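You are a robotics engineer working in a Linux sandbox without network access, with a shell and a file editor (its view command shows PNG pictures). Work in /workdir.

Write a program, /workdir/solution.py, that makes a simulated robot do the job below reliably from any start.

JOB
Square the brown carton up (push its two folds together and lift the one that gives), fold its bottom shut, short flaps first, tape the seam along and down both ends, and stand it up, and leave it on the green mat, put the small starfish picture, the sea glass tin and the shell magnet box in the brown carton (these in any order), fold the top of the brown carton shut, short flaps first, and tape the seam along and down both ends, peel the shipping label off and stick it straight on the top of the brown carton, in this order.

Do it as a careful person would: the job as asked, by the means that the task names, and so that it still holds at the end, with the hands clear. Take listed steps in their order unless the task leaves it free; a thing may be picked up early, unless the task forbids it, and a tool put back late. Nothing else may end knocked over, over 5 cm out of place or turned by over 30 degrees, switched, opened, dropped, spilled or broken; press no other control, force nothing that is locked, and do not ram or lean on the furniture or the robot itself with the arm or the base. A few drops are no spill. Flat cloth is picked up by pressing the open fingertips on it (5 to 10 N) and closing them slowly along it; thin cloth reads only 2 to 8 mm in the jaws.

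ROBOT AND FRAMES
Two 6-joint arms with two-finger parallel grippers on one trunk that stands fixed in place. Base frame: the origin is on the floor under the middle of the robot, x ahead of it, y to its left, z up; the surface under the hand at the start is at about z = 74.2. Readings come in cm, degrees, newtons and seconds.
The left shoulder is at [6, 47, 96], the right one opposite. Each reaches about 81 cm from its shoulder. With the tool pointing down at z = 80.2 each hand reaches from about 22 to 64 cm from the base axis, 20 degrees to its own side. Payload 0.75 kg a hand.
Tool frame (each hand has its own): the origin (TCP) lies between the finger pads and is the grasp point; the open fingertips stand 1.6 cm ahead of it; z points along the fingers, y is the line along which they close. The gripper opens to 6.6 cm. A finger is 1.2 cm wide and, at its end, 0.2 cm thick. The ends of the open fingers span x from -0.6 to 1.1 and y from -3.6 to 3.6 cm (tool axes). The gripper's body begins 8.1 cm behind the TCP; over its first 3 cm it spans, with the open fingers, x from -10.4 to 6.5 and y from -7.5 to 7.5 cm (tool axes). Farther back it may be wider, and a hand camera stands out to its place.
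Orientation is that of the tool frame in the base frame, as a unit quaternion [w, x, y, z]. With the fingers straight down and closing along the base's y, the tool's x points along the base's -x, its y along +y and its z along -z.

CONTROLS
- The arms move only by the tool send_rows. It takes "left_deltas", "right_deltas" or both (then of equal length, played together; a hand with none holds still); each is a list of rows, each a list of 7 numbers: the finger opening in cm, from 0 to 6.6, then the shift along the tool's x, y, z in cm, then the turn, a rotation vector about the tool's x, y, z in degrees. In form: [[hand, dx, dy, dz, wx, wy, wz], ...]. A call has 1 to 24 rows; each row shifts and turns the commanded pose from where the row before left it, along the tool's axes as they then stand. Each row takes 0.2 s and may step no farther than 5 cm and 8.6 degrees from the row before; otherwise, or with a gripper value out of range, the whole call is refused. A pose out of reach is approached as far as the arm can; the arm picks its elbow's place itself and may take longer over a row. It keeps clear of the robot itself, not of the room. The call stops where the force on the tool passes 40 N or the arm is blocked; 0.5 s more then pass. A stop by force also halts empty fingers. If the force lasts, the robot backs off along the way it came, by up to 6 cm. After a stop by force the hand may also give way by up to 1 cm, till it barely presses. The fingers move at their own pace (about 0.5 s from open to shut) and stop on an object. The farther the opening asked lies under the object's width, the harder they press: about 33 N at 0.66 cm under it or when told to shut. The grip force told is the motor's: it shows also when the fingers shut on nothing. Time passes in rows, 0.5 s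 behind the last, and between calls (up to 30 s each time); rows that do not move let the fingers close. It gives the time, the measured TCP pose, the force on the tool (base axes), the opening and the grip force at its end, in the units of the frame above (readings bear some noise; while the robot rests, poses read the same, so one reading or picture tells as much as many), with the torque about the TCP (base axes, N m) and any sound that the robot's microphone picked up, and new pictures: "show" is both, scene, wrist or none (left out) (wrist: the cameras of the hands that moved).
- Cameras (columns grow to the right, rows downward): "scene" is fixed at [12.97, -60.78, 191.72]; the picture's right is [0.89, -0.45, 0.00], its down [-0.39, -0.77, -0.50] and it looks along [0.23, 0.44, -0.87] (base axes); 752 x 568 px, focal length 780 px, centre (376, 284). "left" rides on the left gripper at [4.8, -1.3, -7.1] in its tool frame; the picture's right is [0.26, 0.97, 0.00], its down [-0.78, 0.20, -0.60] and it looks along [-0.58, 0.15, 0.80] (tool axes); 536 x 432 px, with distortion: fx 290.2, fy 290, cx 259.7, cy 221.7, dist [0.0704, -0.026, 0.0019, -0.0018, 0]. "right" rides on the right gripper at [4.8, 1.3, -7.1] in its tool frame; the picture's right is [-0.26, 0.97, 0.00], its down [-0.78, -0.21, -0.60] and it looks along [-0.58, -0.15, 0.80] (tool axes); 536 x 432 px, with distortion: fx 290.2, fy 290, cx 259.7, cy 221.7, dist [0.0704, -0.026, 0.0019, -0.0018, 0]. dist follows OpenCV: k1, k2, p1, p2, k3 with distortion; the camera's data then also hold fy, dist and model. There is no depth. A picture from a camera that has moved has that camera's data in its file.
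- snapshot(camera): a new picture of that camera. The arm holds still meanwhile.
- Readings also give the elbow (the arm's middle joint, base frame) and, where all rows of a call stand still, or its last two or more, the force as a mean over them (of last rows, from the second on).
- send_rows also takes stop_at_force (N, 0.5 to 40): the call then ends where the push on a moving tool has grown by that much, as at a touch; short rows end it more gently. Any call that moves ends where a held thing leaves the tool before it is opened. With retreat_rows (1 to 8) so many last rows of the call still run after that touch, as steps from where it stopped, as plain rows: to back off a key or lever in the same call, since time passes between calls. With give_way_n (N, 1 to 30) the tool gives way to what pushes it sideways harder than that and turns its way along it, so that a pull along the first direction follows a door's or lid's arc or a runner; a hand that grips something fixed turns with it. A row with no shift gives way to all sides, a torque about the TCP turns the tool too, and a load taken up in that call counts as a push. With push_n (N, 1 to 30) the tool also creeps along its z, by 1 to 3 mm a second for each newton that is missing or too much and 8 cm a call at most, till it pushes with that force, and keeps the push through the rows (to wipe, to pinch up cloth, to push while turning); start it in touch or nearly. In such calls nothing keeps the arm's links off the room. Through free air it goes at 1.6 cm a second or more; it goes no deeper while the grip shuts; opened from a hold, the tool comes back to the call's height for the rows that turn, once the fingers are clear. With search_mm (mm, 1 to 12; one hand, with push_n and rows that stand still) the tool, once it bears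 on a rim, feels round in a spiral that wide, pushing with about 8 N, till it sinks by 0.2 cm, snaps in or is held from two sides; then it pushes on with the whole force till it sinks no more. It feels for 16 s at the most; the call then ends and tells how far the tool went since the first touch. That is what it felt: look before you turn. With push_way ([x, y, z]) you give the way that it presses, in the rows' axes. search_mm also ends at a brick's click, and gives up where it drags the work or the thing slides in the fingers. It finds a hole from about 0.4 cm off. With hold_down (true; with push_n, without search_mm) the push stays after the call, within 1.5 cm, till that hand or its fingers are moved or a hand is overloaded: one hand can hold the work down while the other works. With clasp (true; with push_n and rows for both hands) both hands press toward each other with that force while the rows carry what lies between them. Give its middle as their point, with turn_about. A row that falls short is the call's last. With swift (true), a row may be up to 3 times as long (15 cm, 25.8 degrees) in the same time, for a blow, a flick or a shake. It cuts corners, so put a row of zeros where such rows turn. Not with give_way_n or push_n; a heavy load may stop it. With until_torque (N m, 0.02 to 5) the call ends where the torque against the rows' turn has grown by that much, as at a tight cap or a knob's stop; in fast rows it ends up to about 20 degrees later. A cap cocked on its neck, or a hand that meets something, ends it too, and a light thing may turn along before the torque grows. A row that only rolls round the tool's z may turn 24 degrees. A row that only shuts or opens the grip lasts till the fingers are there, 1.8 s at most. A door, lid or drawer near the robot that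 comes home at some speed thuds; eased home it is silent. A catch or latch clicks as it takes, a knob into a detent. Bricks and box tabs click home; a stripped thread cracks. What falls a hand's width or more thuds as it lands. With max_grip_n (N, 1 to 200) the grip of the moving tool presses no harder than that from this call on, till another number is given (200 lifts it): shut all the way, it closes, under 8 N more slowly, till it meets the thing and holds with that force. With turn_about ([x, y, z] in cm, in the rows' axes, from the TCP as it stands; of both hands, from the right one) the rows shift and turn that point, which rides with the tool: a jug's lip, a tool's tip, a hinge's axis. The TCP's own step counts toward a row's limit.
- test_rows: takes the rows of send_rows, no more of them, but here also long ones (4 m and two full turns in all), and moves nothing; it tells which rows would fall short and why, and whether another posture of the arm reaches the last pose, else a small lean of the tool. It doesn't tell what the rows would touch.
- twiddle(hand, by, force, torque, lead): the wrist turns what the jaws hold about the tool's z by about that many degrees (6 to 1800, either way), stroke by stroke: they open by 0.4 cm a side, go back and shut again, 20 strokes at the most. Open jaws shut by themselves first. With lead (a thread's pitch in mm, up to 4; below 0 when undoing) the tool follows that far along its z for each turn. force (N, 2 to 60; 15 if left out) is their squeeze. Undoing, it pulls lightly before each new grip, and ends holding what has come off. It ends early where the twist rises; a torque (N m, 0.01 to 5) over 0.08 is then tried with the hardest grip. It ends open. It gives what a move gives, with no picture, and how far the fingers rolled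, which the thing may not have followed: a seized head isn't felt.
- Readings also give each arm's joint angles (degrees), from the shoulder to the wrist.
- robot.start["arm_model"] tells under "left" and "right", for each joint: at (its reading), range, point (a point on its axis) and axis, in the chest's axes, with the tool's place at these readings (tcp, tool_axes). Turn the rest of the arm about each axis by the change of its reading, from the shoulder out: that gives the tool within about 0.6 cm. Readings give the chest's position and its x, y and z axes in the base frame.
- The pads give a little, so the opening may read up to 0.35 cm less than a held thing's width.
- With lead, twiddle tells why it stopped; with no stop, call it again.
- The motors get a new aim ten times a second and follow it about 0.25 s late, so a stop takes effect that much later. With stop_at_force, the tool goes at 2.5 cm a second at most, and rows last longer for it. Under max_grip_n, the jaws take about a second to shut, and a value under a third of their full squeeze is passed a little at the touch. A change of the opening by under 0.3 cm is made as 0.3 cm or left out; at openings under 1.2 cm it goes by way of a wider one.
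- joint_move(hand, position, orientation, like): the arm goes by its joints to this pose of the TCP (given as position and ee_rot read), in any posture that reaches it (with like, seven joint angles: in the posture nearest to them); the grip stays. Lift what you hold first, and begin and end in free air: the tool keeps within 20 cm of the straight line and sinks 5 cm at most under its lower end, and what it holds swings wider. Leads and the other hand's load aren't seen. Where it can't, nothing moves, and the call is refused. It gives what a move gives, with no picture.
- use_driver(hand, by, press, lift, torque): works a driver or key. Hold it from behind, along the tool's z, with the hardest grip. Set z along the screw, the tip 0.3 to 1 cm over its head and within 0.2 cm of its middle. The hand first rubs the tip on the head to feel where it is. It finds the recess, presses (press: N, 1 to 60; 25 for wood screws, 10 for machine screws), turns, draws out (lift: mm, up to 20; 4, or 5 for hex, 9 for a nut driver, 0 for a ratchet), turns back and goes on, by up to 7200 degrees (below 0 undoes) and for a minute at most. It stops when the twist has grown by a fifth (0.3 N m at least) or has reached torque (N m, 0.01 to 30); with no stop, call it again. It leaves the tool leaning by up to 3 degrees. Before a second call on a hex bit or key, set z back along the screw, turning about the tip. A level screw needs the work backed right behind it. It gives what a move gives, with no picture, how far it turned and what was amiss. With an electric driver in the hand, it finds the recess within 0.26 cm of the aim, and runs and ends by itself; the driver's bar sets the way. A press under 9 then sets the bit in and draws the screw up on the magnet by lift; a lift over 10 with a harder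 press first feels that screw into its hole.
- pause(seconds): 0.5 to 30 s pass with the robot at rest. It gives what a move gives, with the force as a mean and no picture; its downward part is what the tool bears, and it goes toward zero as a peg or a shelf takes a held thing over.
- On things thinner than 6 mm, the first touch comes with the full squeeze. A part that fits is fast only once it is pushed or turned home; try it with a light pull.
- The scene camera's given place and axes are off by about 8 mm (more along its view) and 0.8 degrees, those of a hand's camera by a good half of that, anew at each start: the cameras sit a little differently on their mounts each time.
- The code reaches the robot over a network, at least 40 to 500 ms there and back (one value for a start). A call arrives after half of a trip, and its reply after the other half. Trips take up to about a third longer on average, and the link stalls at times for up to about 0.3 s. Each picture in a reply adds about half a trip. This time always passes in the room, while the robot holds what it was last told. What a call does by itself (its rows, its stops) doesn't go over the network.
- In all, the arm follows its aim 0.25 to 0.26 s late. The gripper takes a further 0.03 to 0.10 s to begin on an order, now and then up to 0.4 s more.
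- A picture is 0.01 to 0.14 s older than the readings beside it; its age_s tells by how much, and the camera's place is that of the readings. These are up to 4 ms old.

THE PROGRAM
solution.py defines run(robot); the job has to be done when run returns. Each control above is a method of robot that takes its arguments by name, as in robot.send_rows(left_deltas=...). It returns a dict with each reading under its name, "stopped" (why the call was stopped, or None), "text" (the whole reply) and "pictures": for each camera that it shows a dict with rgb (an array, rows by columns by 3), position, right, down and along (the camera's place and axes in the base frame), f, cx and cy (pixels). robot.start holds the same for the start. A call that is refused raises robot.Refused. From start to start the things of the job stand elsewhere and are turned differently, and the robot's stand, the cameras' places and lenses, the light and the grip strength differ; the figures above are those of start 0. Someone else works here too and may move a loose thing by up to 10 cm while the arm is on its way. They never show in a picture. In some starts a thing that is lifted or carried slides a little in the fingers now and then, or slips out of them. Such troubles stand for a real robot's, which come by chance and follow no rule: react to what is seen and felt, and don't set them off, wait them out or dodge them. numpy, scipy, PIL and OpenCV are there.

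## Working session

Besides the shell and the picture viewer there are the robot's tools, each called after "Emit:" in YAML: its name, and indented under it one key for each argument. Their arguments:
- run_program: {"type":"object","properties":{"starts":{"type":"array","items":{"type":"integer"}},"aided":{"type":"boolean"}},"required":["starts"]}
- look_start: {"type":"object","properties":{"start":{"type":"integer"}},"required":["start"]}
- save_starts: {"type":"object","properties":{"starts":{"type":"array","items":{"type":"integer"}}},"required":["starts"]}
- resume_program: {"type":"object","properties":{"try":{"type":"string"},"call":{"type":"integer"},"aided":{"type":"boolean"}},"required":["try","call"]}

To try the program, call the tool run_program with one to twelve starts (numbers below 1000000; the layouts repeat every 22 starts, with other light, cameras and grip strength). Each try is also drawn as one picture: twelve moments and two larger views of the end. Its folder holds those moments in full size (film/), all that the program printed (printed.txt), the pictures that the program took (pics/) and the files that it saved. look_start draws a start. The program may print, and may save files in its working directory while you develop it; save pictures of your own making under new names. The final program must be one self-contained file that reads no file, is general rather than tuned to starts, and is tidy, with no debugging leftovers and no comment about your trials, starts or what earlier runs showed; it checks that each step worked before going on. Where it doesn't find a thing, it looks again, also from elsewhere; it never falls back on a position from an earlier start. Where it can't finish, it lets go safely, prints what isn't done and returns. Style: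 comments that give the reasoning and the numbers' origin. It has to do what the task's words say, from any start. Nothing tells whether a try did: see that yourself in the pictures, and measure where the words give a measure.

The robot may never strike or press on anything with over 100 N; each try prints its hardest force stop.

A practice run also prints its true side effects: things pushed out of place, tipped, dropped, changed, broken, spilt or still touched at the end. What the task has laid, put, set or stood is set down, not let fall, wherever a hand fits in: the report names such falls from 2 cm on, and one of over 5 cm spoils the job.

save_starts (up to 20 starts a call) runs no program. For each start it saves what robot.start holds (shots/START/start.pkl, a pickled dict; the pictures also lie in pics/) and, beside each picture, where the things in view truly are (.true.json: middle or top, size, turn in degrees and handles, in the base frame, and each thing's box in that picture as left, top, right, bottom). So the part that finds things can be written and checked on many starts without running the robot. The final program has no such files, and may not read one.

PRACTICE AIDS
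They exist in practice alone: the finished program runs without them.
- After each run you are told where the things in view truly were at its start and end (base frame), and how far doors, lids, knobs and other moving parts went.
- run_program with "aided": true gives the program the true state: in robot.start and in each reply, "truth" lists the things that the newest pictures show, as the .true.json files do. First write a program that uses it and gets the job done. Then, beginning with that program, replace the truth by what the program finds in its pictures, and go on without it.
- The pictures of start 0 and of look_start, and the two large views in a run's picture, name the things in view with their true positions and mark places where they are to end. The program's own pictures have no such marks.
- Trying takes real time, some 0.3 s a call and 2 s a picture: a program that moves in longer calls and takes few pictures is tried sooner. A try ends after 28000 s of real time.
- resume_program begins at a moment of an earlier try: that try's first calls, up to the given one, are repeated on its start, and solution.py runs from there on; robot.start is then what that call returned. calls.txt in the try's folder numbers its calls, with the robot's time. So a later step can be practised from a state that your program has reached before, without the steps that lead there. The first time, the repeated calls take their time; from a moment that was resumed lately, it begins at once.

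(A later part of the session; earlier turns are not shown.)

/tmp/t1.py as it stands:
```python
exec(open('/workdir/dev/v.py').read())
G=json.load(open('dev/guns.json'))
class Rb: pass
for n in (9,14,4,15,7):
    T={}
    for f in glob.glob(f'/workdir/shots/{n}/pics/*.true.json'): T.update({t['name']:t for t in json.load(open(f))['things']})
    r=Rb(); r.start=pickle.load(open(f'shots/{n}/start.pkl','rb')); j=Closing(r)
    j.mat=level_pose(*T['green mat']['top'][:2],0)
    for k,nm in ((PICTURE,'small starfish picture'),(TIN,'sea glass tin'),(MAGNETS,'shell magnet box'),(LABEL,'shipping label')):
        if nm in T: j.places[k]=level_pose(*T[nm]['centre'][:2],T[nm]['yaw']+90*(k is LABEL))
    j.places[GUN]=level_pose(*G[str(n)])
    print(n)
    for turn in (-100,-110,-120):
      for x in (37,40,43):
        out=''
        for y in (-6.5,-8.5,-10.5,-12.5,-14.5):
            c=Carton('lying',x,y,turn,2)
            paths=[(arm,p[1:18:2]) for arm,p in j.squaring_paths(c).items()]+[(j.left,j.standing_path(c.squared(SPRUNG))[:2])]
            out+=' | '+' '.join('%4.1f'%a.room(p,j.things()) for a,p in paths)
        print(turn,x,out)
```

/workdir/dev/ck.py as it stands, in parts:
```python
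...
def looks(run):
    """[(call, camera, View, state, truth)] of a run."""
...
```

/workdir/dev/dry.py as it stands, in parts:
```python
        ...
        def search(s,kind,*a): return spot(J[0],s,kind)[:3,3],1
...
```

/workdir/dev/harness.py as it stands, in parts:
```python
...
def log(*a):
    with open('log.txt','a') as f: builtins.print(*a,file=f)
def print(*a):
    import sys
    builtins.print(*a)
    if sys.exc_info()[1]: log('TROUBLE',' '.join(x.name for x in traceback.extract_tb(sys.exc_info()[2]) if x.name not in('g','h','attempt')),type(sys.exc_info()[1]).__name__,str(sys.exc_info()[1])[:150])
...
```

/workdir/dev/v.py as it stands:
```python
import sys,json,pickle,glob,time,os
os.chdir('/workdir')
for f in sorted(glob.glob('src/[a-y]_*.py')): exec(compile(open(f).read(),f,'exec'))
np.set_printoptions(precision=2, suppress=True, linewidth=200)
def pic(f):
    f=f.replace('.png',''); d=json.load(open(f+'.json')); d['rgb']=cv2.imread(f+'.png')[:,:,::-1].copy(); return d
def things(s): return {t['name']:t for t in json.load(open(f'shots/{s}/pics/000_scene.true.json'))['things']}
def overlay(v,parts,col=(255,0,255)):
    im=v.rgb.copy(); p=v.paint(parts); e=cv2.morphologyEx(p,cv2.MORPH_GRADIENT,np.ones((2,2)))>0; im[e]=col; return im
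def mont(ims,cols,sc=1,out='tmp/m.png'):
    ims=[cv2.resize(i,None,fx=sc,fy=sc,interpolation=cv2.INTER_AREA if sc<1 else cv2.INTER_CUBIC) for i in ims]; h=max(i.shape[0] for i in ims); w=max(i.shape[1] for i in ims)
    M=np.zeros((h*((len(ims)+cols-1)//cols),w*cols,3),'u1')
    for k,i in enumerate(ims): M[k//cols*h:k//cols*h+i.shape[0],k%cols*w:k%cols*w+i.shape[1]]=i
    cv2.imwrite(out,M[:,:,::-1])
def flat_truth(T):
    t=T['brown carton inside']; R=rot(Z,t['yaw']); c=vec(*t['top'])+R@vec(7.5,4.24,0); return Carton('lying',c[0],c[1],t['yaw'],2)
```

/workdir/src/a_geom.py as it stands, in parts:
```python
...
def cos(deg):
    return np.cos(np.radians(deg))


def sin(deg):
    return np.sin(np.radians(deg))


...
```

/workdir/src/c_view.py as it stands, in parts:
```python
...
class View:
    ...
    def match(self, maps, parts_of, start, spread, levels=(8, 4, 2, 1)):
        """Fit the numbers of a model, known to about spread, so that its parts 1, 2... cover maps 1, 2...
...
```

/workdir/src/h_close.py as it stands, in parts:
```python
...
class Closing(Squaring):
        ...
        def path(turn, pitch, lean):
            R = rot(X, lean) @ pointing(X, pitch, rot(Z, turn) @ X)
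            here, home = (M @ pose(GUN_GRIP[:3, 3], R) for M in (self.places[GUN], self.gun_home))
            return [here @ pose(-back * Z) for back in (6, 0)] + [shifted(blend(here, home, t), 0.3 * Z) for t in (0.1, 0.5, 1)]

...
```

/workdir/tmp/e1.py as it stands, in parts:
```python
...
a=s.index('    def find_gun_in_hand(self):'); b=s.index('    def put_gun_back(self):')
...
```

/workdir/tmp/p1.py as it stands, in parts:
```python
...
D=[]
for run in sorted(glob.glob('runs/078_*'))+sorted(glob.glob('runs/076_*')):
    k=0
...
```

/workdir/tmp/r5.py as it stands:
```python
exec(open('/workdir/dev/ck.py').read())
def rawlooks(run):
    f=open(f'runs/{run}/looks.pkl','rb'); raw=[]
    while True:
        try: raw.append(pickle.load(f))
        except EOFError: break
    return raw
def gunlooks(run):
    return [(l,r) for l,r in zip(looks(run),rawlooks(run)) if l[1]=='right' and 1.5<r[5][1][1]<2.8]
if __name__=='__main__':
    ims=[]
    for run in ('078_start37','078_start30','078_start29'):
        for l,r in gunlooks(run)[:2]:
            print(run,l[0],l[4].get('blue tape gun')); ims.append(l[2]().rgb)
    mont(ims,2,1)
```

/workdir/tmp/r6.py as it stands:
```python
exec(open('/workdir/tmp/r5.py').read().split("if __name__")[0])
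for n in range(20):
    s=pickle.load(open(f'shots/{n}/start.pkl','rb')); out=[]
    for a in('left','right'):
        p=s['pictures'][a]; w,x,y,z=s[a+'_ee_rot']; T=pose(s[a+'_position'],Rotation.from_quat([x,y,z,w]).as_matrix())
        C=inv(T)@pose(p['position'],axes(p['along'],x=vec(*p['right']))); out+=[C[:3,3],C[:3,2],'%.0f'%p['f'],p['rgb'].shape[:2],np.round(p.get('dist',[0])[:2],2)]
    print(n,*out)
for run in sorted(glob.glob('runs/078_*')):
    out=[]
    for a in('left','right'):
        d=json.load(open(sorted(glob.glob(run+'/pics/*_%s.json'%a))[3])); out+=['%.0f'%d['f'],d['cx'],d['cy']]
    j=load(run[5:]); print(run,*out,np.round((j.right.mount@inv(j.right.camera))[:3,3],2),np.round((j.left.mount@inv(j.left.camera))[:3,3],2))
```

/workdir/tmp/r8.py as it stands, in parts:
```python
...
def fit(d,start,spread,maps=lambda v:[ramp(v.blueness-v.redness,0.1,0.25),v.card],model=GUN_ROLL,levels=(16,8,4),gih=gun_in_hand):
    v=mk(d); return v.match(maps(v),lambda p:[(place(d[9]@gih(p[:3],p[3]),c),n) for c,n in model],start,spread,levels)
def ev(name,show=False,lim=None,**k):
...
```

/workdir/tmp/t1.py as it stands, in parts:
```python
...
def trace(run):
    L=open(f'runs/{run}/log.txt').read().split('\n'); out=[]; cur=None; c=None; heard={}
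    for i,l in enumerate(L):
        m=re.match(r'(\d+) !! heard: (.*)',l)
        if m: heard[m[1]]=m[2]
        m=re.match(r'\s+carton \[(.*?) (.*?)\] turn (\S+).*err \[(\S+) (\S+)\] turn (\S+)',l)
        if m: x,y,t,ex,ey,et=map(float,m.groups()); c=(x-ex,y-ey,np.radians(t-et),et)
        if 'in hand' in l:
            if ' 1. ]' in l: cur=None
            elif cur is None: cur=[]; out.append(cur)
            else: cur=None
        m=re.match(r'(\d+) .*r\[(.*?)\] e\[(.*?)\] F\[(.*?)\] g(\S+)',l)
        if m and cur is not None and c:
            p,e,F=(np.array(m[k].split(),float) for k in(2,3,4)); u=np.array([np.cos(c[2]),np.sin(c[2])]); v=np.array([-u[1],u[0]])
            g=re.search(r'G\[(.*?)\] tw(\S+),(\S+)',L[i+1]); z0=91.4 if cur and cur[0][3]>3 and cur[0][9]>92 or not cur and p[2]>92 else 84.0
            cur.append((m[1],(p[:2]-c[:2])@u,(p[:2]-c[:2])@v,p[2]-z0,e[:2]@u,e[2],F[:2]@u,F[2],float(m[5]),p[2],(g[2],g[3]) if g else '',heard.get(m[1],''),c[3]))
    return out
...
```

```bash
cd /workdir && cat > tmp/t4.py <<'E'
import sys,glob; sys.path.insert(0,'tmp')
from t1 import *
rows=[]
for run in sorted(glob.glob('runs/078_*')):
    for t in trace(run[5:]):
        k=next((i for i in range(3,len(t)) if t[i][1]<-11 and t[i][3]<-3.3),None)
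        if k is None: continue
        res=np.mean([float(r[10][1]) for r in t[k-3:k+1] if r[10]])
        last=[r for r in t[:k-1] if 'rip' in r[11]][-1]
        rows.append((res,'%s %s res %.1f turnerr %.1f | last rip x %.1f | press x %.1f y %.1f z %.1f F%.0f tw %s %s | end z %.1f F%.0f %s | %s'%(run[14:],t[k][0],res,t[k][12],last[1],*t[k-1][1:4],t[k-1][6],t[k-1][10][:1],t[k-1][11],t[k][3],t[k][6],t[k][11],[(round(float(r[1]),1),round(float(r[3]),1)) for r in t[:k-1] if r[1]<-10][:4])))
for r in sorted(rows): print(r[1].replace("'",""))
E
python3 tmp/t4.py
```

```text
34 316 res -1.0 turnerr -1.5 | last rip x -11.0 | press x -12.3 y 0.6 z -1.0 F-3 tw (-1,) rip | end z -4.9 F-4 rip | [(-11.0, 1.3), (-11.8, 0.8), (-12.6, -0.1), (-13.6, -0.6)]
27 311 res -0.3 turnerr -0.7 | last rip x -12.7 | press x -12.3 y 0.2 z -1.6 F-4 tw (-0,)  | end z -5.2 F-6 rip | [(-11.8, 0.6), (-11.8, 0.6), (-12.7, -0.5), (-13.8, -0.8)]
33 882 res -0.3 turnerr -0.0 | last rip x -11.7 | press x -12.5 y -0.4 z -1.1 F-4 tw (-1,) rip | end z -5.2 F-2 rip, snap, rip | [(-11.7, 0.9), (-11.6, 0.9), (-12.7, 0.0), (-13.7, -0.8)]
26 851 res -0.2 turnerr -0.2 | last rip x -12.7 | press x -12.5 y -0.3 z -1.3 F-4 tw (-1,)  | end z -5.2 F-2 rip, snap, rip | [(-11.6, 0.8), (-11.8, 0.7), (-12.7, -0.3), (-13.9, -0.9)]
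27 873 res 0.0 turnerr 0.3 | last rip x -12.5 | press x -12.6 y -0.9 z -1.6 F-3 tw (0,)  | end z -5.2 F-4 rip, snap, rip | [(-10.7, 1.2), (-11.8, 0.7), (-12.5, -0.4), (-13.4, -1.0)]
33 446 res 0.2 turnerr 1.2 | last rip x -10.7 | press x -12.3 y -0.6 z -1.3 F-6 tw (-1,) rip | end z -5.2 F-6 rip | [(-10.7, 1.2), (-11.5, 0.9), (-12.6, -0.7), (-13.1, -1.1)]
34 680 res 0.2 turnerr -0.1 | last rip x -12.6 | press x -12.6 y -0.3 z -1.6 F-3 tw (-0,)  | end z -5.4 F-3 rip, snap, rip | [(-11.6, 0.8), (-11.7, 0.8), (-12.6, -0.3), (-13.4, -1.2)]
26 709 res 0.5 turnerr 0.1 | last rip x -12.6 | press x -12.9 y -0.5 z -1.1 F-3 tw (-1,)  | end z -5.0 F-1 rip, snap, rip | [(-11.5, 1.1), (-11.6, 1.1), (-12.6, 0.0), (-13.6, -0.9)]
54 315 res 0.8 turnerr -0.6 | last rip x -12.8 | press x -12.7 y 0.1 z -1.4 F-3 tw (0,)  | end z -5.3 F-5 rip | [(-12.0, 0.8), (-12.1, 0.7), (-12.8, -0.5), (-14.2, -1.0)]
26 315 res 1.0 turnerr -0.8 | last rip x -12.3 | press x -12.3 y 0.2 z -1.2 F-4 tw (-0,)  | end z -5.0 F-7 rip | [(-10.6, 1.2), (-11.7, 0.6), (-12.3, -0.5), (-13.3, -0.7)]
27 454 res 1.0 turnerr 0.6 | last rip x -12.7 | press x -12.5 y -0.4 z -1.8 F-3 tw (0,)  | end z -5.5 F-5 rip | [(-12.0, 0.6), (-12.0, 0.6), (-12.7, -0.4), (-13.9, -1.2)]
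38 314 res 1.0 turnerr -0.1 | last rip x -12.7 | press x -12.6 y 0.4 z -1.2 F-2 tw (-1,)  | end z -5.3 F-4 rip | [(-11.7, 1.0), (-11.7, 1.0), (-12.7, -0.1), (-13.9, -0.9)]
50 324 res 1.0 turnerr -0.6 | last rip x -12.5 | press x -12.4 y 0.2 z -1.8 F-6 tw (-1,) rip | end z -5.5 F-6 rip | [(-10.8, 1.2), (-11.8, 0.7), (-12.5, -0.3), (-13.4, -1.0)]
50 709 res 1.0 turnerr 0.4 | last rip x -12.6 | press x -12.7 y 0.0 z -1.5 F-5 tw (-1,)  | end z -5.3 F-2 rip, snap, rip | [(-11.5, 0.9), (-11.6, 1.0), (-12.6, -0.2), (-13.8, -1.1)]
53 319 res 1.0 turnerr -0.9 | last rip x -12.8 | press x -12.8 y 0.2 z -1.3 F-3 tw (-0,)  | end z -5.3 F-6 rip | [(-11.0, 1.4), (-12.2, 0.8), (-12.8, -0.2), (-13.8, -1.0)]
40 317 res 1.3 turnerr 0.1 | last rip x -12.8 | press x -12.4 y 0.0 z -1.1 F-1 tw (-2,)  | end z -5.5 F-3 rip | [(-11.1, 1.3), (-12.2, 0.7), (-12.8, -0.4), (-13.8, -1.1)]
38 710 res 1.5 turnerr 0.5 | last rip x -12.9 | press x -12.8 y -0.2 z -1.2 F-3 tw (-1,)  | end z -5.1 F-4 rip, snap, rip | [(-11.5, 1.3), (-11.6, 1.3), (-12.9, 0.3), (-13.9, -0.8)]
33 307 res 2.0 turnerr 1.0 | last rip x -10.7 | press x -12.2 y -0.8 z -1.4 F-4 tw (-1,)  | end z -5.5 F-5  | [(-10.7, 1.2), (-10.8, 1.2), (-12.5, -0.3), (-13.0, -1.1)]
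54 700 res 3.0 turnerr -0.4 | last rip x -12.7 | press x -12.5 y 0.2 z -1.4 F-3 tw (-0,)  | end z -5.3 F-4 rip, snap, rip | [(-10.8, 1.3), (-11.8, 0.7), (-12.7, -0.5), (-13.4, -1.1)]
```

```bash
cd /workdir && for r in 34 38 50 54 27 33; do echo $r $(grep heard runs/078_start$r/log.txt | grep snap | sed 's/!! heard://' | tr '\n' ';'); done; cat > tmp/a1.py <<'E'
exec(open('/workdir/dev/ck.py').read())
ims=[]
for run,lo,hi in (('078_start34',695,725),('078_start54',715,745),('078_start50',725,755),('078_start38',725,755)):
    sel=[l for l in looks(run) if lo<l[0]<hi and l[1]!='scene'][:2]
    for l in sel: v=l[2](); print(run,l[0],l[1]); ims.append(v.rgb)
mont(ims,4,0.85)
E
python3 tmp/a1.py
```

```text
34 319 snap;652 snap, rip;680 rip, snap, rip;683 snap;
38 317 snap;684 snap, rip;710 rip, snap, rip;713 snap;
50 327 snap;682 snap, rip;709 rip, snap, rip;712 snap;
54 318 snap;674 snap, rip;700 rip, snap, rip;703 snap;
27 289 snap, rip, rip, rip;314 snap;457 snap;847 snap, rip;873 rip, snap, rip;876 snap;
33 310 snap;449 snap;854 snap, rip, snap, rip;882 rip, snap, rip;885 snap;
078_start34 705 left
078_start34 709 right
078_start54 725 left
078_start54 730 right
078_start50 735 left
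078_start50 740 right
078_start38 738 left
078_start38 743 right
```

View /workdir/tmp/m.png

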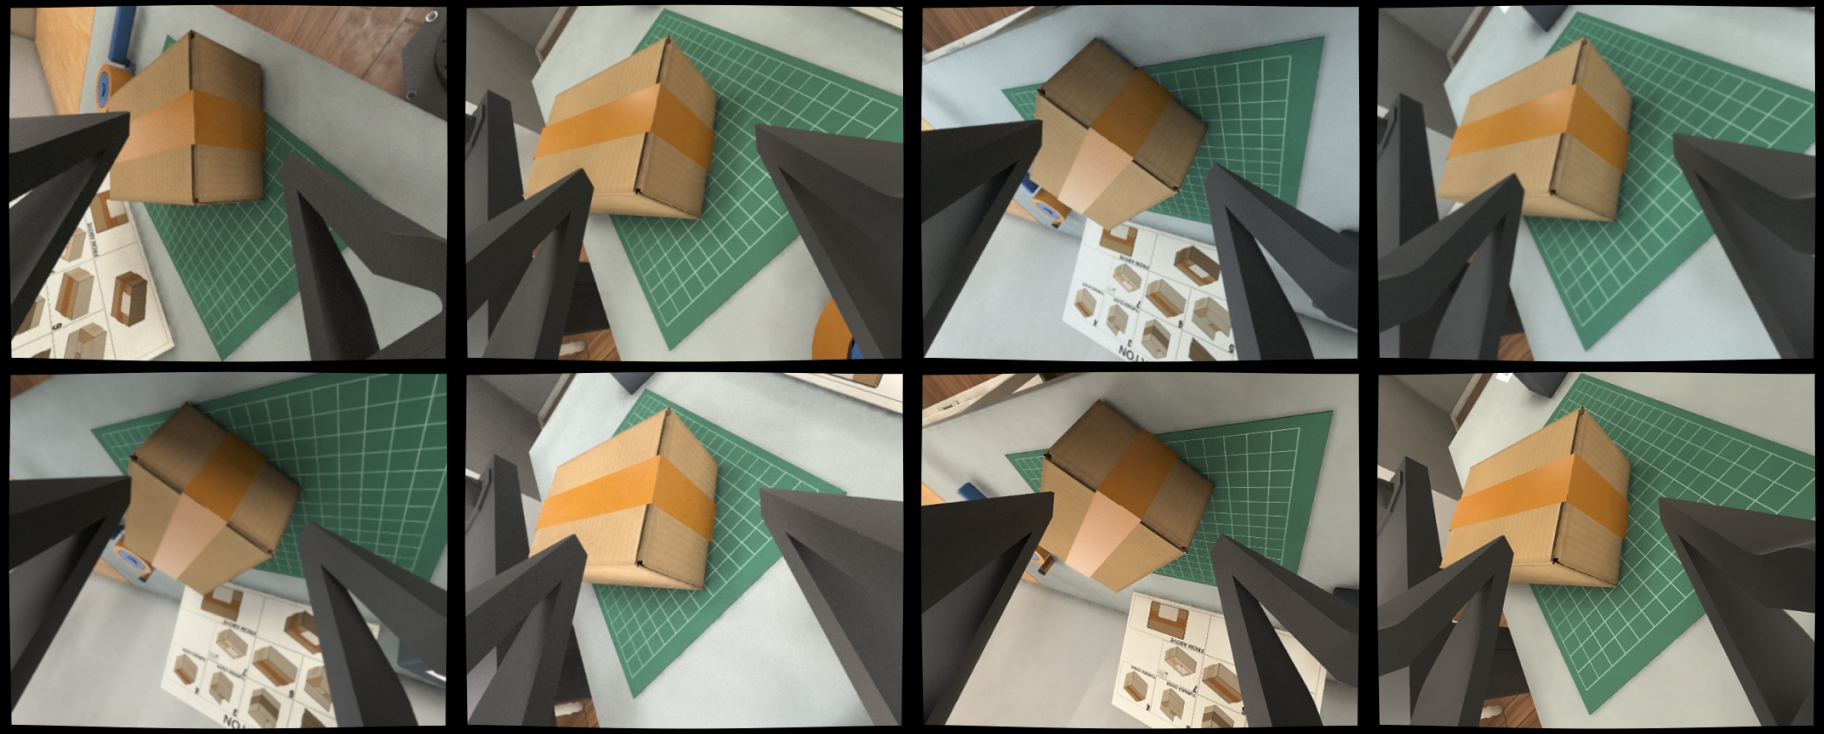

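```bash
cd /workdir && cat > tmp/t5.py <<'E'
import re,sys,glob,numpy as np
def trace(run):
    L=open(f'runs/{run}/log.txt').read().split('\n'); out=[]; c=None; heard={}
    for i,l in enumerate(L):
        m=re.match(r'(\d+) !! heard: (.*)',l)
        if m: heard[m[1]]=m[2]
        m=re.match(r'\s+carton \[(.*?) (.*?)\] turn (\S+).*err \[(\S+) (\S+)\] turn (\S+)',l)
        if m:
            x,y,t,ex,ey,et=map(float,m.groups()); C=re.search(r'C\[(.*?), (.*?), (.*?)\] y(\S+)',L[i+1]); c=(x-ex,y-ey,np.radians(t-et),et,float(C[3]) if C else 0)
        m=re.match(r'(\d+) .*r\[(.*?)\] e\[(.*?)\] F\[(.*?)\] g(\S+)',l)
        g=m and re.search(r'G\[(.*?)\] tw(\S+),(\S+)',L[i+1])
        if g and c:
            p,e,F=(np.array(m[k].split(),float) for k in(2,3,4)); u=np.array([np.cos(c[2]),np.sin(c[2])]); v=np.array([-u[1],u[0]]); a=np.array(g[1].split(),float); res=float(g[3])
            y=(p[:2]-c[:2])@v
            out.append(dict(n=int(m[1]),x=(p[:2]-c[:2])@u,y=y,ty=y-a[2]-14.15*np.radians(res),z=p[2]-c[4]-4.8,lag=e[:2]@u,ly=e[:2]@v,F=F[:2]@u,g=float(m[5]),tw=float(g[2]),res=res,h=heard.get(m[1],''),et=c[3],a=a))
    return out
if __name__=='__main__':
  rows=[]
  for run in sorted(sum([glob.glob('runs/%s_*'%a) for a in sys.argv[1:]],[])):
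    t=trace(run[5:]); last=0
    for k in range(4,len(t)-3):
        if 10.5<t[k]['x']<13.5 and t[k]['z']<-3.5 and t[k+1]['z']-t[k]['z']>0.7 and t[k]['n']>last+25:
            last=t[k]['n']; M=lambda key,a,b:np.mean([r[key] for r in t[k+a:k+b]])
            rows.append((M('ty',0,2),'%s %d ty %.1f (y %.1f lag %.1f) res %.1f et %.1f %s'%(run[5:],last,M('ty',0,2),M('y',0,2),M('ly',0,2),M('res',-3,2),t[k]['et'],''.join('R' if 'rip' in r['h'] else '.' for r in t[k:k+3]))))
  for r in sorted(rows): print(r[1])
E
python3 tmp/t5.py 078 076
```

```text
076_start2 362 ty -0.7 (y 0.3 lag -0.0) res 3.0 et 0.2 .RR
076_start17 377 ty -0.6 (y -0.2 lag -0.2) res 1.0 et 0.1 ..R
076_start2 756 ty -0.6 (y 0.2 lag 0.0) res 2.4 et 0.5 RRR
076_start19 857 ty -0.3 (y -0.1 lag -0.2) res 1.8 et 0.2 RRR
076_start25 962 ty -0.2 (y 0.3 lag -0.1) res 0.2 et 0.5 RRR
078_start33 853 ty -0.1 (y -0.3 lag 0.0) res -1.4 et 0.0 RRR
076_start28 612 ty -0.1 (y -0.0 lag 0.1) res 0.0 et 0.3 R.R
076_start13 831 ty -0.1 (y -0.5 lag -0.2) res 1.8 et 0.2 R.R
076_start19 751 ty -0.0 (y -0.1 lag -0.2) res 2.6 et 0.2 RRR
078_start50 680 ty -0.0 (y 0.1 lag -0.2) res -0.4 et 0.2 R.R
076_start14 738 ty 0.0 (y -0.2 lag -0.3) res 1.0 et -0.9 R.R
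076_start25 877 ty 0.0 (y -0.0 lag -0.2) res 2.0 et 0.3 R.R
076_start32 624 ty 0.1 (y -0.1 lag 0.0) res 0.8 et -0.3 RRR
076_start22 282 ty 0.3 (y 0.0 lag -0.0) res 0.0 et -0.3 R.R
076_start25 710 ty 0.3 (y -0.0 lag -0.3) res 1.8 et 0.4 RRR
076_start13 345 ty 0.4 (y -0.0 lag 0.1) res 1.2 et -0.5 .RR
076_start23 277 ty 0.4 (y 0.0 lag -0.2) res 0.6 et -0.8 .RR
076_start14 819 ty 0.4 (y 0.1 lag -0.2) res -0.8 et -0.4 R.R
076_start8 279 ty 0.4 (y 0.3 lag 0.0) res 1.2 et 0.0 .RR
076_start25 279 ty 0.4 (y 0.2 lag 0.0) res 2.0 et -1.0 .RR
076_start14 272 ty 0.5 (y 0.9 lag 0.1) res 0.8 et -0.4 .RR
076_start19 377 ty 0.6 (y 0.2 lag -0.2) res 0.4 et -0.1 .RR
078_start33 419 ty 0.7 (y -0.1 lag 0.0) res -2.4 et -0.0 .RR
076_start32 260 ty 0.7 (y 0.4 lag 0.3) res -1.2 et -1.1 .RR
078_start34 289 ty 0.7 (y 0.3 lag 0.0) res -1.8 et -0.1 R.R
078_start33 279 ty 0.7 (y -0.2 lag -0.1) res -2.8 et 0.3 .RR
078_start53 289 ty 0.7 (y 0.4 lag -0.1) res -2.4 et 0.1 .RR
078_start54 673 ty 0.8 (y 0.1 lag -0.2) res -3.0 et -0.5 RRR
076_start28 275 ty 0.9 (y -0.2 lag -0.1) res -1.4 et 0.1 .RR
078_start54 285 ty 0.9 (y 0.4 lag -0.0) res -2.6 et -0.6 .RR
078_start50 297 ty 1.0 (y 0.5 lag -0.2) res -2.8 et -0.9 .RR
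078_start40 287 ty 1.1 (y 0.0 lag -0.3) res -4.2 et -0.2 .RR
078_start38 683 ty 1.2 (y 0.0 lag -0.2) res -4.8 et 0.3 RRR
078_start38 285 ty 1.2 (y 0.2 lag -0.1) res -3.2 et 0.1 R.R
078_start27 846 ty 1.3 (y -0.2 lag -0.2) res -4.0 et 0.1 RRR
078_start26 813 ty 1.4 (y -0.4 lag -0.3) res -5.0 et 0.1 ...
078_start37 972 ty 1.5 (y 0.5 lag -0.2) res -4.0 et 1.2 ..R
078_start37 283 ty 1.5 (y 0.5 lag -0.1) res -3.8 et -0.7 ...
078_start27 281 ty 1.6 (y 0.2 lag -0.1) res -4.8 et -1.1 .R.
078_start27 424 ty 1.6 (y 0.3 lag -0.1) res -4.0 et 0.6 .R.
078_start37 514 ty 1.6 (y 0.2 lag -0.2) res -4.8 et -1.2 ...
078_start37 340 ty 1.6 (y 0.4 lag -0.2) res -4.2 et -0.4 ...
078_start26 1065 ty 1.7 (y 0.0 lag -0.0) res -4.8 et 0.3 ...
078_start27 786 ty 1.7 (y -0.2 lag -0.2) res -5.4 et 0.1 ...
078_start30 333 ty 1.8 (y 0.1 lag -0.3) res -5.6 et -0.2 ...
078_start26 280 ty 1.9 (y 0.1 lag -0.2) res -6.0 et -0.7 ...
078_start26 674 ty 2.1 (y -0.2 lag -0.2) res -7.4 et 0.1 ...
078_start37 398 ty 2.1 (y 0.7 lag -0.1) res -4.6 et -0.2 ...
078_start33 785 ty 2.1 (y -0.6 lag -0.3) res -9.8 et -0.1 ...
078_start37 455 ty 2.3 (y 0.4 lag -0.2) res -5.6 et 0.1 ...
078_start30 504 ty 2.5 (y 0.5 lag -0.1) res -6.2 et 1.2 ...
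078_start37 681 ty 2.5 (y 1.0 lag -0.3) res -4.8 et 2.9 ...
078_start37 807 ty 2.7 (y 1.4 lag -0.0) res -4.6 et 3.8 ...
078_start30 442 ty 3.2 (y 0.4 lag -0.2) res -9.6 et 1.4 ...
078_start30 565 ty 3.8 (y 0.3 lag -0.2) res -11.2 et 1.3 ...
078_start30 624 ty 4.2 (y 0.4 lag -0.3) res -11.6 et 1.4 ...
076_start13 287 ty 10.7 (y 0.3 lag 0.1) res -24.8 et 0.5 ...
076_start2 683 ty 14.1 (y -0.1 lag -0.1) res -44.0 et 0.2 ...
076_start13 754 ty 15.2 (y -0.3 lag -0.3) res -47.0 et 0.6 ...
076_start2 282 ty 16.1 (y 0.2 lag -0.1) res -47.8 et -0.4 ...
```

```bash
cd /workdir && cat > tmp/r10.py <<'E'
exec(open('/workdir/tmp/r8.py').read().split("def ev(")[0])
R=[]; prev=None
for d in D:
    if d[2]: seat=fit(d,(0,0,0,4),(.5,.2,.5,.001))[0][:3]; r=d[3]; k=0
    else:
        k+=1
        if k==1:
            f,a=fit(d,(*seat,8),(.001,.001,.001,15)); f2,a2=fit(d,(*seat,8),(1,.001,.001,15)); R.append((r,d[3],f[3],a,f2[3],f2[0]-seat[0],*seat,d[4][2]-76.9+0.061*d[3],int(d[0])))
R=np.array(R); np.set_printoptions(precision=2); 
for r in R[np.argsort(R[:,2])]: print(r)
ok=R[:,1]<12
A=np.c_[np.ones(ok.sum()),R[ok,2]]; c=np.linalg.lstsq(A,R[ok,1],rcond=None)[0]; print(c,(A@c-R[ok,1]).std(),R[ok,1].mean(),R[ok,1].std())
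A=np.c_[np.ones(ok.sum()),R[ok,2],R[ok,6],R[ok,8]]; c=np.linalg.lstsq(A,R[ok,1],rcond=None)[0]; print(c,(A@c-R[ok,1]).std())
E
python3 tmp/r10.py
```

```text
[ 6.22  6.34 -2.1   0.94 -2.22  0.01 -0.75  1.24 -0.24  0.2  30.  ]
[ 5.43  5.7  -0.29  0.94 11.68 -0.84 -0.71  1.23  0.64  0.12 30.  ]
[ 1.85  6.7  -0.25  0.93 11.8  -0.97 -0.04 -0.01  0.71  0.38 33.  ]
[ 5.07  4.64 -0.05  0.96  9.84 -0.85 -0.27  0.74  1.04  0.3  30.  ]
[ 4.9   2.79  0.98  0.92  9.29 -0.53  0.12  0.22  0.27 -0.14 26.  ]
[ 1.47  0.46  1.2   0.94  6.18 -0.4   0.02 -0.01  0.82  0.26 33.  ]
[ 5.06  4.89  1.99  0.93 10.22 -0.43  0.28  0.08  0.34  0.11 40.  ]
[ 4.11  5.23  2.22  0.96  3.64 -0.08 -0.5   0.54  0.18  0.16 30.  ]
[ 4.46  4.45  2.74  0.94  7.81 -0.33  0.19  0.07  0.44 -0.02 26.  ]
[ 5.73  4.75  2.78  0.94  7.7  -0.3   0.31  0.07  0.01 -0.24 26.  ]
[ 2.04  2.15  2.84  0.94  5.8  -0.2   0.12 -0.03  0.95  0.35 33.  ]
[ 4.32  4.32  2.96  0.97  8.59 -0.49 -0.33  0.4   1.29  0.17 30.  ]
[ 6.16  6.23  3.13  0.94  8.82 -0.32  0.18  0.03  0.13 -0.19 37.  ]
[ 4.16  4.72  3.2   0.93  7.05 -0.25 -0.    0.08  0.8   0.26 37.  ]
[ 6.42  5.77  3.21  0.94  8.02 -0.3   0.32  0.09  0.29  0.08 26.  ]
[ 3.11  3.49  3.26  0.94  6.37 -0.23  0.42 -0.02  0.73  0.1  38.  ]
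[ 4.38  5.19  3.28  0.94 10.2  -0.43  0.19  0.13  0.42 -0.03 27.  ]
[ 5.06  4.75  3.3   0.92 10.32 -0.63 -0.46  0.59  1.09 -0.25 30.  ]
[ 4.07  4.02  3.34  0.95  7.04 -0.23  0.19  0.14  0.46 -0.13 27.  ]
[ 5.02  4.96  3.36  0.95  8.92 -0.37 -0.03  0.04  0.4   0.   37.  ]
[ 4.2   4.68  3.38  0.95  6.72 -0.21 -0.06  0.05  0.47 -0.01 37.  ]
[ 3.51  3.37  3.39  0.95  6.8  -0.24  0.27  0.    0.51 -0.   38.  ]
[ 5.41  5.67  3.47  0.94  5.38 -0.13  0.33  0.1   0.41 -0.1  27.  ]
[ 4.29  4.93  3.49  0.95  7.27 -0.24 -0.03  0.07  0.5   0.   37.  ]
[ 3.99  5.05  3.54  0.94  9.19 -0.34  0.07  0.08  0.57  0.05 37.  ]
[ 2.91  3.41  3.55  0.95  6.89 -0.25 -0.01 -0.06  0.65  0.12 33.  ]
[ 4.93  5.69  3.56  0.93  8.44 -0.31  0.23  0.04  0.33 -0.07 37.  ]
[ 4.39  4.05  3.56  0.95  7.38 -0.29  0.15  0.19  0.63  0.32 54.  ]
[ 5.12  5.48  3.58  0.95  8.66 -0.3   0.04  0.06  0.4   0.08 37.  ]
[ 2.35  2.56  3.59  0.92  7.13 -0.23  0.15  0.23  0.39  0.35 53.  ]
[ 4.93  4.11  3.71  0.94 10.68 -0.44  0.12  0.11  0.5  -0.05 27.  ]
[ 3.78  4.33  3.71  0.94  8.85 -0.3   0.04  0.09  0.42  0.04 37.  ]
[ 3.72  4.65  3.81  0.94  7.32 -0.24 -0.13  0.06  0.65  0.15 37.  ]
[ 2.77  3.22  3.92  0.96  4.51 -0.1   0.06  0.15  0.49  0.24 34.  ]
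[ 4.61  6.08  3.99  0.93  9.79 -0.34  0.18  0.08  0.55  0.06 37.  ]
[ 1.85  2.11  4.05  0.95  7.56 -0.25  0.04  0.11  0.5  -0.   34.  ]
[ 4.13  3.86  4.08  0.94  7.13 -0.25  0.1   0.21  0.59  0.25 54.  ]
[ 2.85  3.33  4.54  0.91  7.29 -0.21 -0.18  0.25  1.56  0.36 50.  ]
[ 2.4   2.27  4.58  0.95  6.28 -0.11 -0.23  0.39  1.5   0.45 50.  ]
[ 4.86  8.29  7.15  0.95 14.34 -0.41  0.12 -0.04  0.47  0.19 40.  ]
[ 4.85 16.46 11.42  0.92 19.32 -0.5   0.39 -0.11  0.5   0.08 29.  ]
[ 4.56 -0.03] 1.445853689263926 4.4665395306158855 1.4466911508882816
[ 5.04  0.22 -1.82 -2.11] 1.2701584532956292
```

```bash
cd /workdir && cat src/e_calib.py; grep -h "calib \[" runs/078_*/log.txt | cut -c1-130; python3 tmp/r6.py | tail -12
```

```text
# ----------------------------------------------------------------------------
# Calibration.  The hands lie degrees off their readings because the joints'
# zeros are off.  The mat's 2 cm grid shows where a hand's camera truly is, so a
# few pictures of it give those errors, and with them the hands' places to 1 mm.
# ----------------------------------------------------------------------------
ARM_DOUBT = vec(1, 0.5, 0.5, 2.5, 1.8, 2.5, 0.6, 0.3, 0.25, 0.3, 0.3, 0.4, 0.4, 0.25, 0.4, 0.4)  # for Arm.adjust
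MAT_DOUBT = vec(2, 2, 1)


def read_grid(view, mat, carton):
    """Rays to the grid's lines, the axis across each line and its place on that axis; None if unclear."""
    shade = cv2.GaussianBlur(np.log(view.rgb[..., 0].astype(np.float32) + 8), (0, 0), 0.8)
    green = cv2.morphologyEx(np.float32(view.green > 0.5), cv2.MORPH_CLOSE, np.ones((9, 9)))
    slope = cv2.Sobel(shade, -1, 1, 0) + 1j * cv2.Sobel(shade, -1, 0, 1)
    real, imaginary, total = (cv2.GaussianBlur(np.float32(a), (0, 0), 2)
                              for a in ((slope ** 2).real, (slope ** 2).imag, abs(slope) ** 2))
    on_line = (cv2.morphologyEx(shade, cv2.MORPH_TOPHAT, np.ones((7, 7))) > 0.2) & (np.hypot(real, imaginary) > 0.8 * total)
    row, column = np.nonzero(on_line & (cv2.erode(green, np.ones((7, 7))) > 0))
    if len(row) < 500:
        return None
    some = np.linspace(0, len(row) - 1, 1500).astype(int)
    row, column, each = row[some], column[some], np.arange(len(some))
    angle = np.arctan2(imaginary[row, column], real[row, column]) / 2
    rays = np.column_stack([column, row, np.ones(len(row))]) @ inv(view.K).T
    normals = np.cross(rays, np.column_stack([-np.sin(angle), np.cos(angle), 0 * angle]))
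    normals /= norm(normals, axis=1)[:, None]

    # The lines' directions give the camera's turn, their spacing its height and their phase its place in a cell.
    top = shifted(mat, MAT * Z)
    guess = inv(top) @ view.pose
    R = guess[:3, :3]
    for scale in (0.1, 0.03):
        across = 1 - np.abs(normals @ R.T)[:, :2].argmin(1)
        R = rot_exp(solve(lambda w: (normals @ (rot_exp(w) @ R).T)[each, 1 - across], np.zeros(3), scale)) @ R
    down = rays @ R.T
    offsets, heights = down[each, across] / -down[:, 2], guess[2, 3] + np.arange(-2.5, 2.5, 0.04)
    waves = np.array([[np.exp(1j * np.pi * h * offsets[across == k]).sum() for k in (0, 1)] for h in heights])
    best = np.abs(waves).sum(1).argmax()
    first = vec(*(guess[:2, 3] + wrap(-np.angle(waves[best]) / np.pi - guess[:2, 3], 2)), heights[best], 0, 0, 0)

    def camera(p):
        return pose(p[:3], rot_exp(p[3:]) @ R)

    def misses(p):
        at, pixel = on_grid(camera(p), rays, across)
        return wrap(at, 2) / pixel

    fit = solve(misses, first, 1.5, 15)
    good = np.abs(misses(fit)) < 2.5
    if good.mean() < 0.8 or min((across[good] == k).sum() for k in (0, 1)) < 150:
        return None

    # Which cell it is, the edges of mat and carton tell.
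    parts, wrong = GREEN_MAT.at(mat) + carton.parts(), {}
    for cell in [(dx, dy, 0) for dx in range(-6, 7, 2) for dy in range(-6, 7, 2)]:
        view.pose = top @ pose(cell) @ camera(fit)
        model = view.paint(parts)
        wrong[cell] = ((((model == 1) != (green > 0)) | (model == 2) & (view.card < 0.5)) * view.clear).sum()
    cell, second = sorted(wrong, key=wrong.get)[:2]
    if wrong[second] < wrong[cell] + 1200:
        return None
    at, _ = on_grid(pose(cell) @ camera(fit), rays, across)
    return rays[good][::4], across[good][::4], 2 * np.round(at[good][::4] / 2)


def on_grid(camera, rays, across):
    """Where rays meet the mat, on the given axes, and the size of a pixel there."""
    down = rays @ camera[:3, :3].T
    far = -camera[2, 3] / down[:, 2]
    return camera[across, 3] + far * down[np.arange(len(rays)), across], far / 290


def calibrate(arms, sightings, mat):
    """Adjust the arms to sightings, (arm, motors, *read_grid()); returns the mat's pose and those that fit."""
    def apply(p):
        for arm, errors in zip(arms, p[3:].reshape(2, -1)):
            arm.adjust(errors * ARM_DOUBT)
        x, y, turn = p[:3] * MAT_DOUBT
        return mat @ level_pose(x, y, turn)

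    def misses(p, sightings):
        to_mat, out = inv(shifted(apply(p), MAT * Z)), []
        for arm, motors, rays, across, lines in sightings:
            at, pixel = on_grid(to_mat @ arm.fk(motors + arm.zero) @ arm.mount, rays, across)
            out.append((at - lines) / pixel)
        return out

    def fit(sightings):
        # A picture's pixels share their errors, so each counts as uncertain by 4 px.
        p = solve(lambda p: np.concatenate([*misses(p, sightings), 4 * p]) / 4, np.zeros(35), 5, 5)
        return p @ p + 10 * max(np.abs(m).mean() for m in misses(p, sightings)) ** 2, p, sightings

    # A sound sighting adds under 10 to the fit's strain, one whose cell is miscounted 30 or more.
    strain, p, sightings = fit(sightings)
    while len(sightings) > 1:
        eased = min((fit(sightings[:k] + sightings[k + 1:]) for k in range(len(sightings))), key=lambda f: f[0])
        if eased[0] > strain - 15:
            break
        strain, p, sightings = eased
    return apply(p), sightings


   calib [5, 5] mat [0.  0.3] 0.0 [ 1.   0.3 -0.4 -3.9  1.   0.1] [ 1.1 -0.  -0.1 -2.1 -0.   2.9]
   calib [9, 9] mat [-0.   0.2] 0.1 [ 1.2  0.1 -0.4 -4.   1.   0.3] [ 0.9  0.4 -0.1 -2.1 -0.   2.7]
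   calib [5, 5] mat [0.  0.1] 0.2 [-0.8 -0.2 -0.1  1.   1.5  1.4] [ 0.3 -0.2  0.7 -0.3 -1.1 -0.7]
   calib [9, 9] mat [-0.1  0. ] 0.2 [-0.6 -0.1  0.   1.   1.5  1.6] [ 0.2 -0.5  0.8 -0.3 -1.1 -0.8]
   calib [5, 5] mat [-0.3 -0.3] -0.7 [ 0.4  0.3  0.2 -0.3 -1.2 -2.5] [ 0.5 -0.3  0.1 -1.9  2.6  0.4]
   calib [9, 9] mat [-0.5 -0.6] -0.7 [ 0.8  0.2  0.3 -0.3 -1.2 -2.2] [ 0.2 -0.3  0.2 -1.8  2.8 -0.2]
   calib [5, 4] mat [-0.1  0.3] 0.1 [ 1.  -0.  -0.1 -4.7  1.2  0.9] [ 0.6  0.5 -0.1 -0.8 -1.6 -0.5]
   calib [9, 9] mat [0.2 0.4] 0.5 [ 0.9 -0.2 -0.2 -4.6  1.1  1.1] [ 0.6  0.3  0.1 -0.7 -1.7 -0.9]
   calib [5, 5] mat [0.2 0. ] -0.1 [ 0.7  0.1  0.3 -2.1 -2.1  3.3] [-0.1 -0.  -0.1 -0.2  1.5  1.4]
   calib [9, 9] mat [-0.  -0.2] -0.3 [ 0.9  0.2  0.3 -2.1 -2.1  3.3] [-0.2  0.1  0.1 -0.2  1.6  1.5]
   calib [5, 5] mat [-0.3 -0. ] -0.3 [-0.6 -0.1  0.2  2.1 -0.   5.1] [-0.9  0.  -0.1  3.8  0.8  0.5]
   calib [9, 9] mat [-0.2  0.1] -0.1 [-0.8 -0.4  0.5  2.1 -0.   5.1] [-1.3 -0.1  0.   3.7  0.8  0. ]
   calib [5, 5] mat [ 0.  -0.1] 0.0 [-0.6 -0.  -0.4  2.   1.3  2.1] [ 0.9 -0.3  0.2 -2.4 -1.2 -2.8]
   calib [9, 9] mat [-0.  -0.2] 0.1 [-0.4  0.2 -0.5  2.   1.4  2.4] [ 0.9 -0.2  0.2 -2.4 -1.2 -3. ]
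   calib [5, 5] mat [ 0.2 -0. ] -0.1 [ 0.   0.1  0.2  0.1 -0.8 -1.9] [-0.1  0.2 -0.1  0.  -0.8 -0.8]
   calib [9, 9] mat [0.1 0. ] 0.1 [-0.1  0.1  0.4  0.  -0.8 -1.8] [ 0.   0.3  0.   0.2 -0.8 -1. ]
   calib [5, 5] mat [0.1 0.2] -0.1 [ 1.4  0.1 -0.2 -4.3 -0.6  1. ] [ 0.  -0.1  0.1  0.3  0.3 -2.4]
   calib [9, 9] mat [0.1 0.2] -0.0 [ 1.4  0.1 -0.2 -4.3 -0.6  1.1] [ 0.  -0.   0.1  0.4  0.3 -2.4]
   calib [5, 5] mat [-0.3 -0.6] -0.3 [ 0.3  0.1  0.1  1.1  0.6 -5. ] [ 1.1 -0.2  0.2 -4.5  0.   3.3]
   calib [9, 9] mat [-0.1 -0.3] -0.2 [-0.   0.1  0.2  1.1  0.6 -5.1] [ 1.3  0.  -0.2 -4.4  0.1  3.3]
   calib [5, 4] mat [ 0.4 -0. ] -0.1 [ 0.6  0.  -0.5 -1.2 -1.  -4.5] [-0.4 -0.1 -0.5  0.7  0.   2.9]
   calib [9, 9] mat [0.4 0.1] -0.0 [ 0.6  0.1 -0.4 -1.3 -0.9 -4.4] [-0.1 -0.2 -0.5  0.6 -0.   3. ]
   calib [5, 4] mat [0.3 0.7] 0.5 [-0.1  0.2  0.4 -1.9  0.7 -2.6] [ 0.  -0.1 -0.4  2.1 -1.5  2.7]
   calib [9, 9] mat [0.2 0.7] 0.7 [ 0.  -0.   0.4 -1.9  0.7 -2.3] [ 0.1  0.3 -0.5  2.2 -1.4  2.4]
runs/078_start26 290 259.7 221.7 290 259.7 221.7 [ 0.6  0.7 -0.3] [-0.5  0.8  0.9]
runs/078_start27 290 259.7 221.7 290 259.7 221.7 [-0.2 -0.3  0.1] [ 0.6 -0.4 -0.4]
runs/078_start29 290 259.7 221.7 290 259.7 221.7 [ 0.1 -0.4 -0.3] [-0.  -0.2  0.2]
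runs/078_start30 290 259.7 221.7 290 259.7 221.7 [-0.7  0.2  1.4] [-0.1 -0.1  0.6]
runs/078_start33 290 259.7 221.7 290 259.7 221.7 [ 0.1  0.2 -0.4] [ 0.3  0.4 -0.2]
runs/078_start34 290 259.7 221.7 290 259.7 221.7 [-0.   0.2  0.5] [ 0.2  0.6 -0.6]
runs/078_start37 290 259.7 221.7 290 259.7 221.7 [-0.4 -0.1 -0.2] [ 0.4  0.  -0.4]
runs/078_start38 290 259.7 221.7 290 259.7 221.7 [ 0.6  0.4 -0.4] [ 0.2 -0.2  0.2]
runs/078_start40 290 259.7 221.7 290 259.7 221.7 [-0.5  0.1  0. ] [-0.  -0.6  0.2]
runs/078_start50 290 259.7 221.7 290 259.7 221.7 [-0.4  0.2  1.1] [-0.4  0.1  0.3]
runs/078_start53 290 259.7 221.7 290 259.7 221.7 [-0.4  0.1  0.6] [-0.1  0.1 -0.2]
runs/078_start54 290 259.7 221.7 290 259.7 221.7 [ 0.7 -0.1  0. ] [-0.   0.3  0.3]
```

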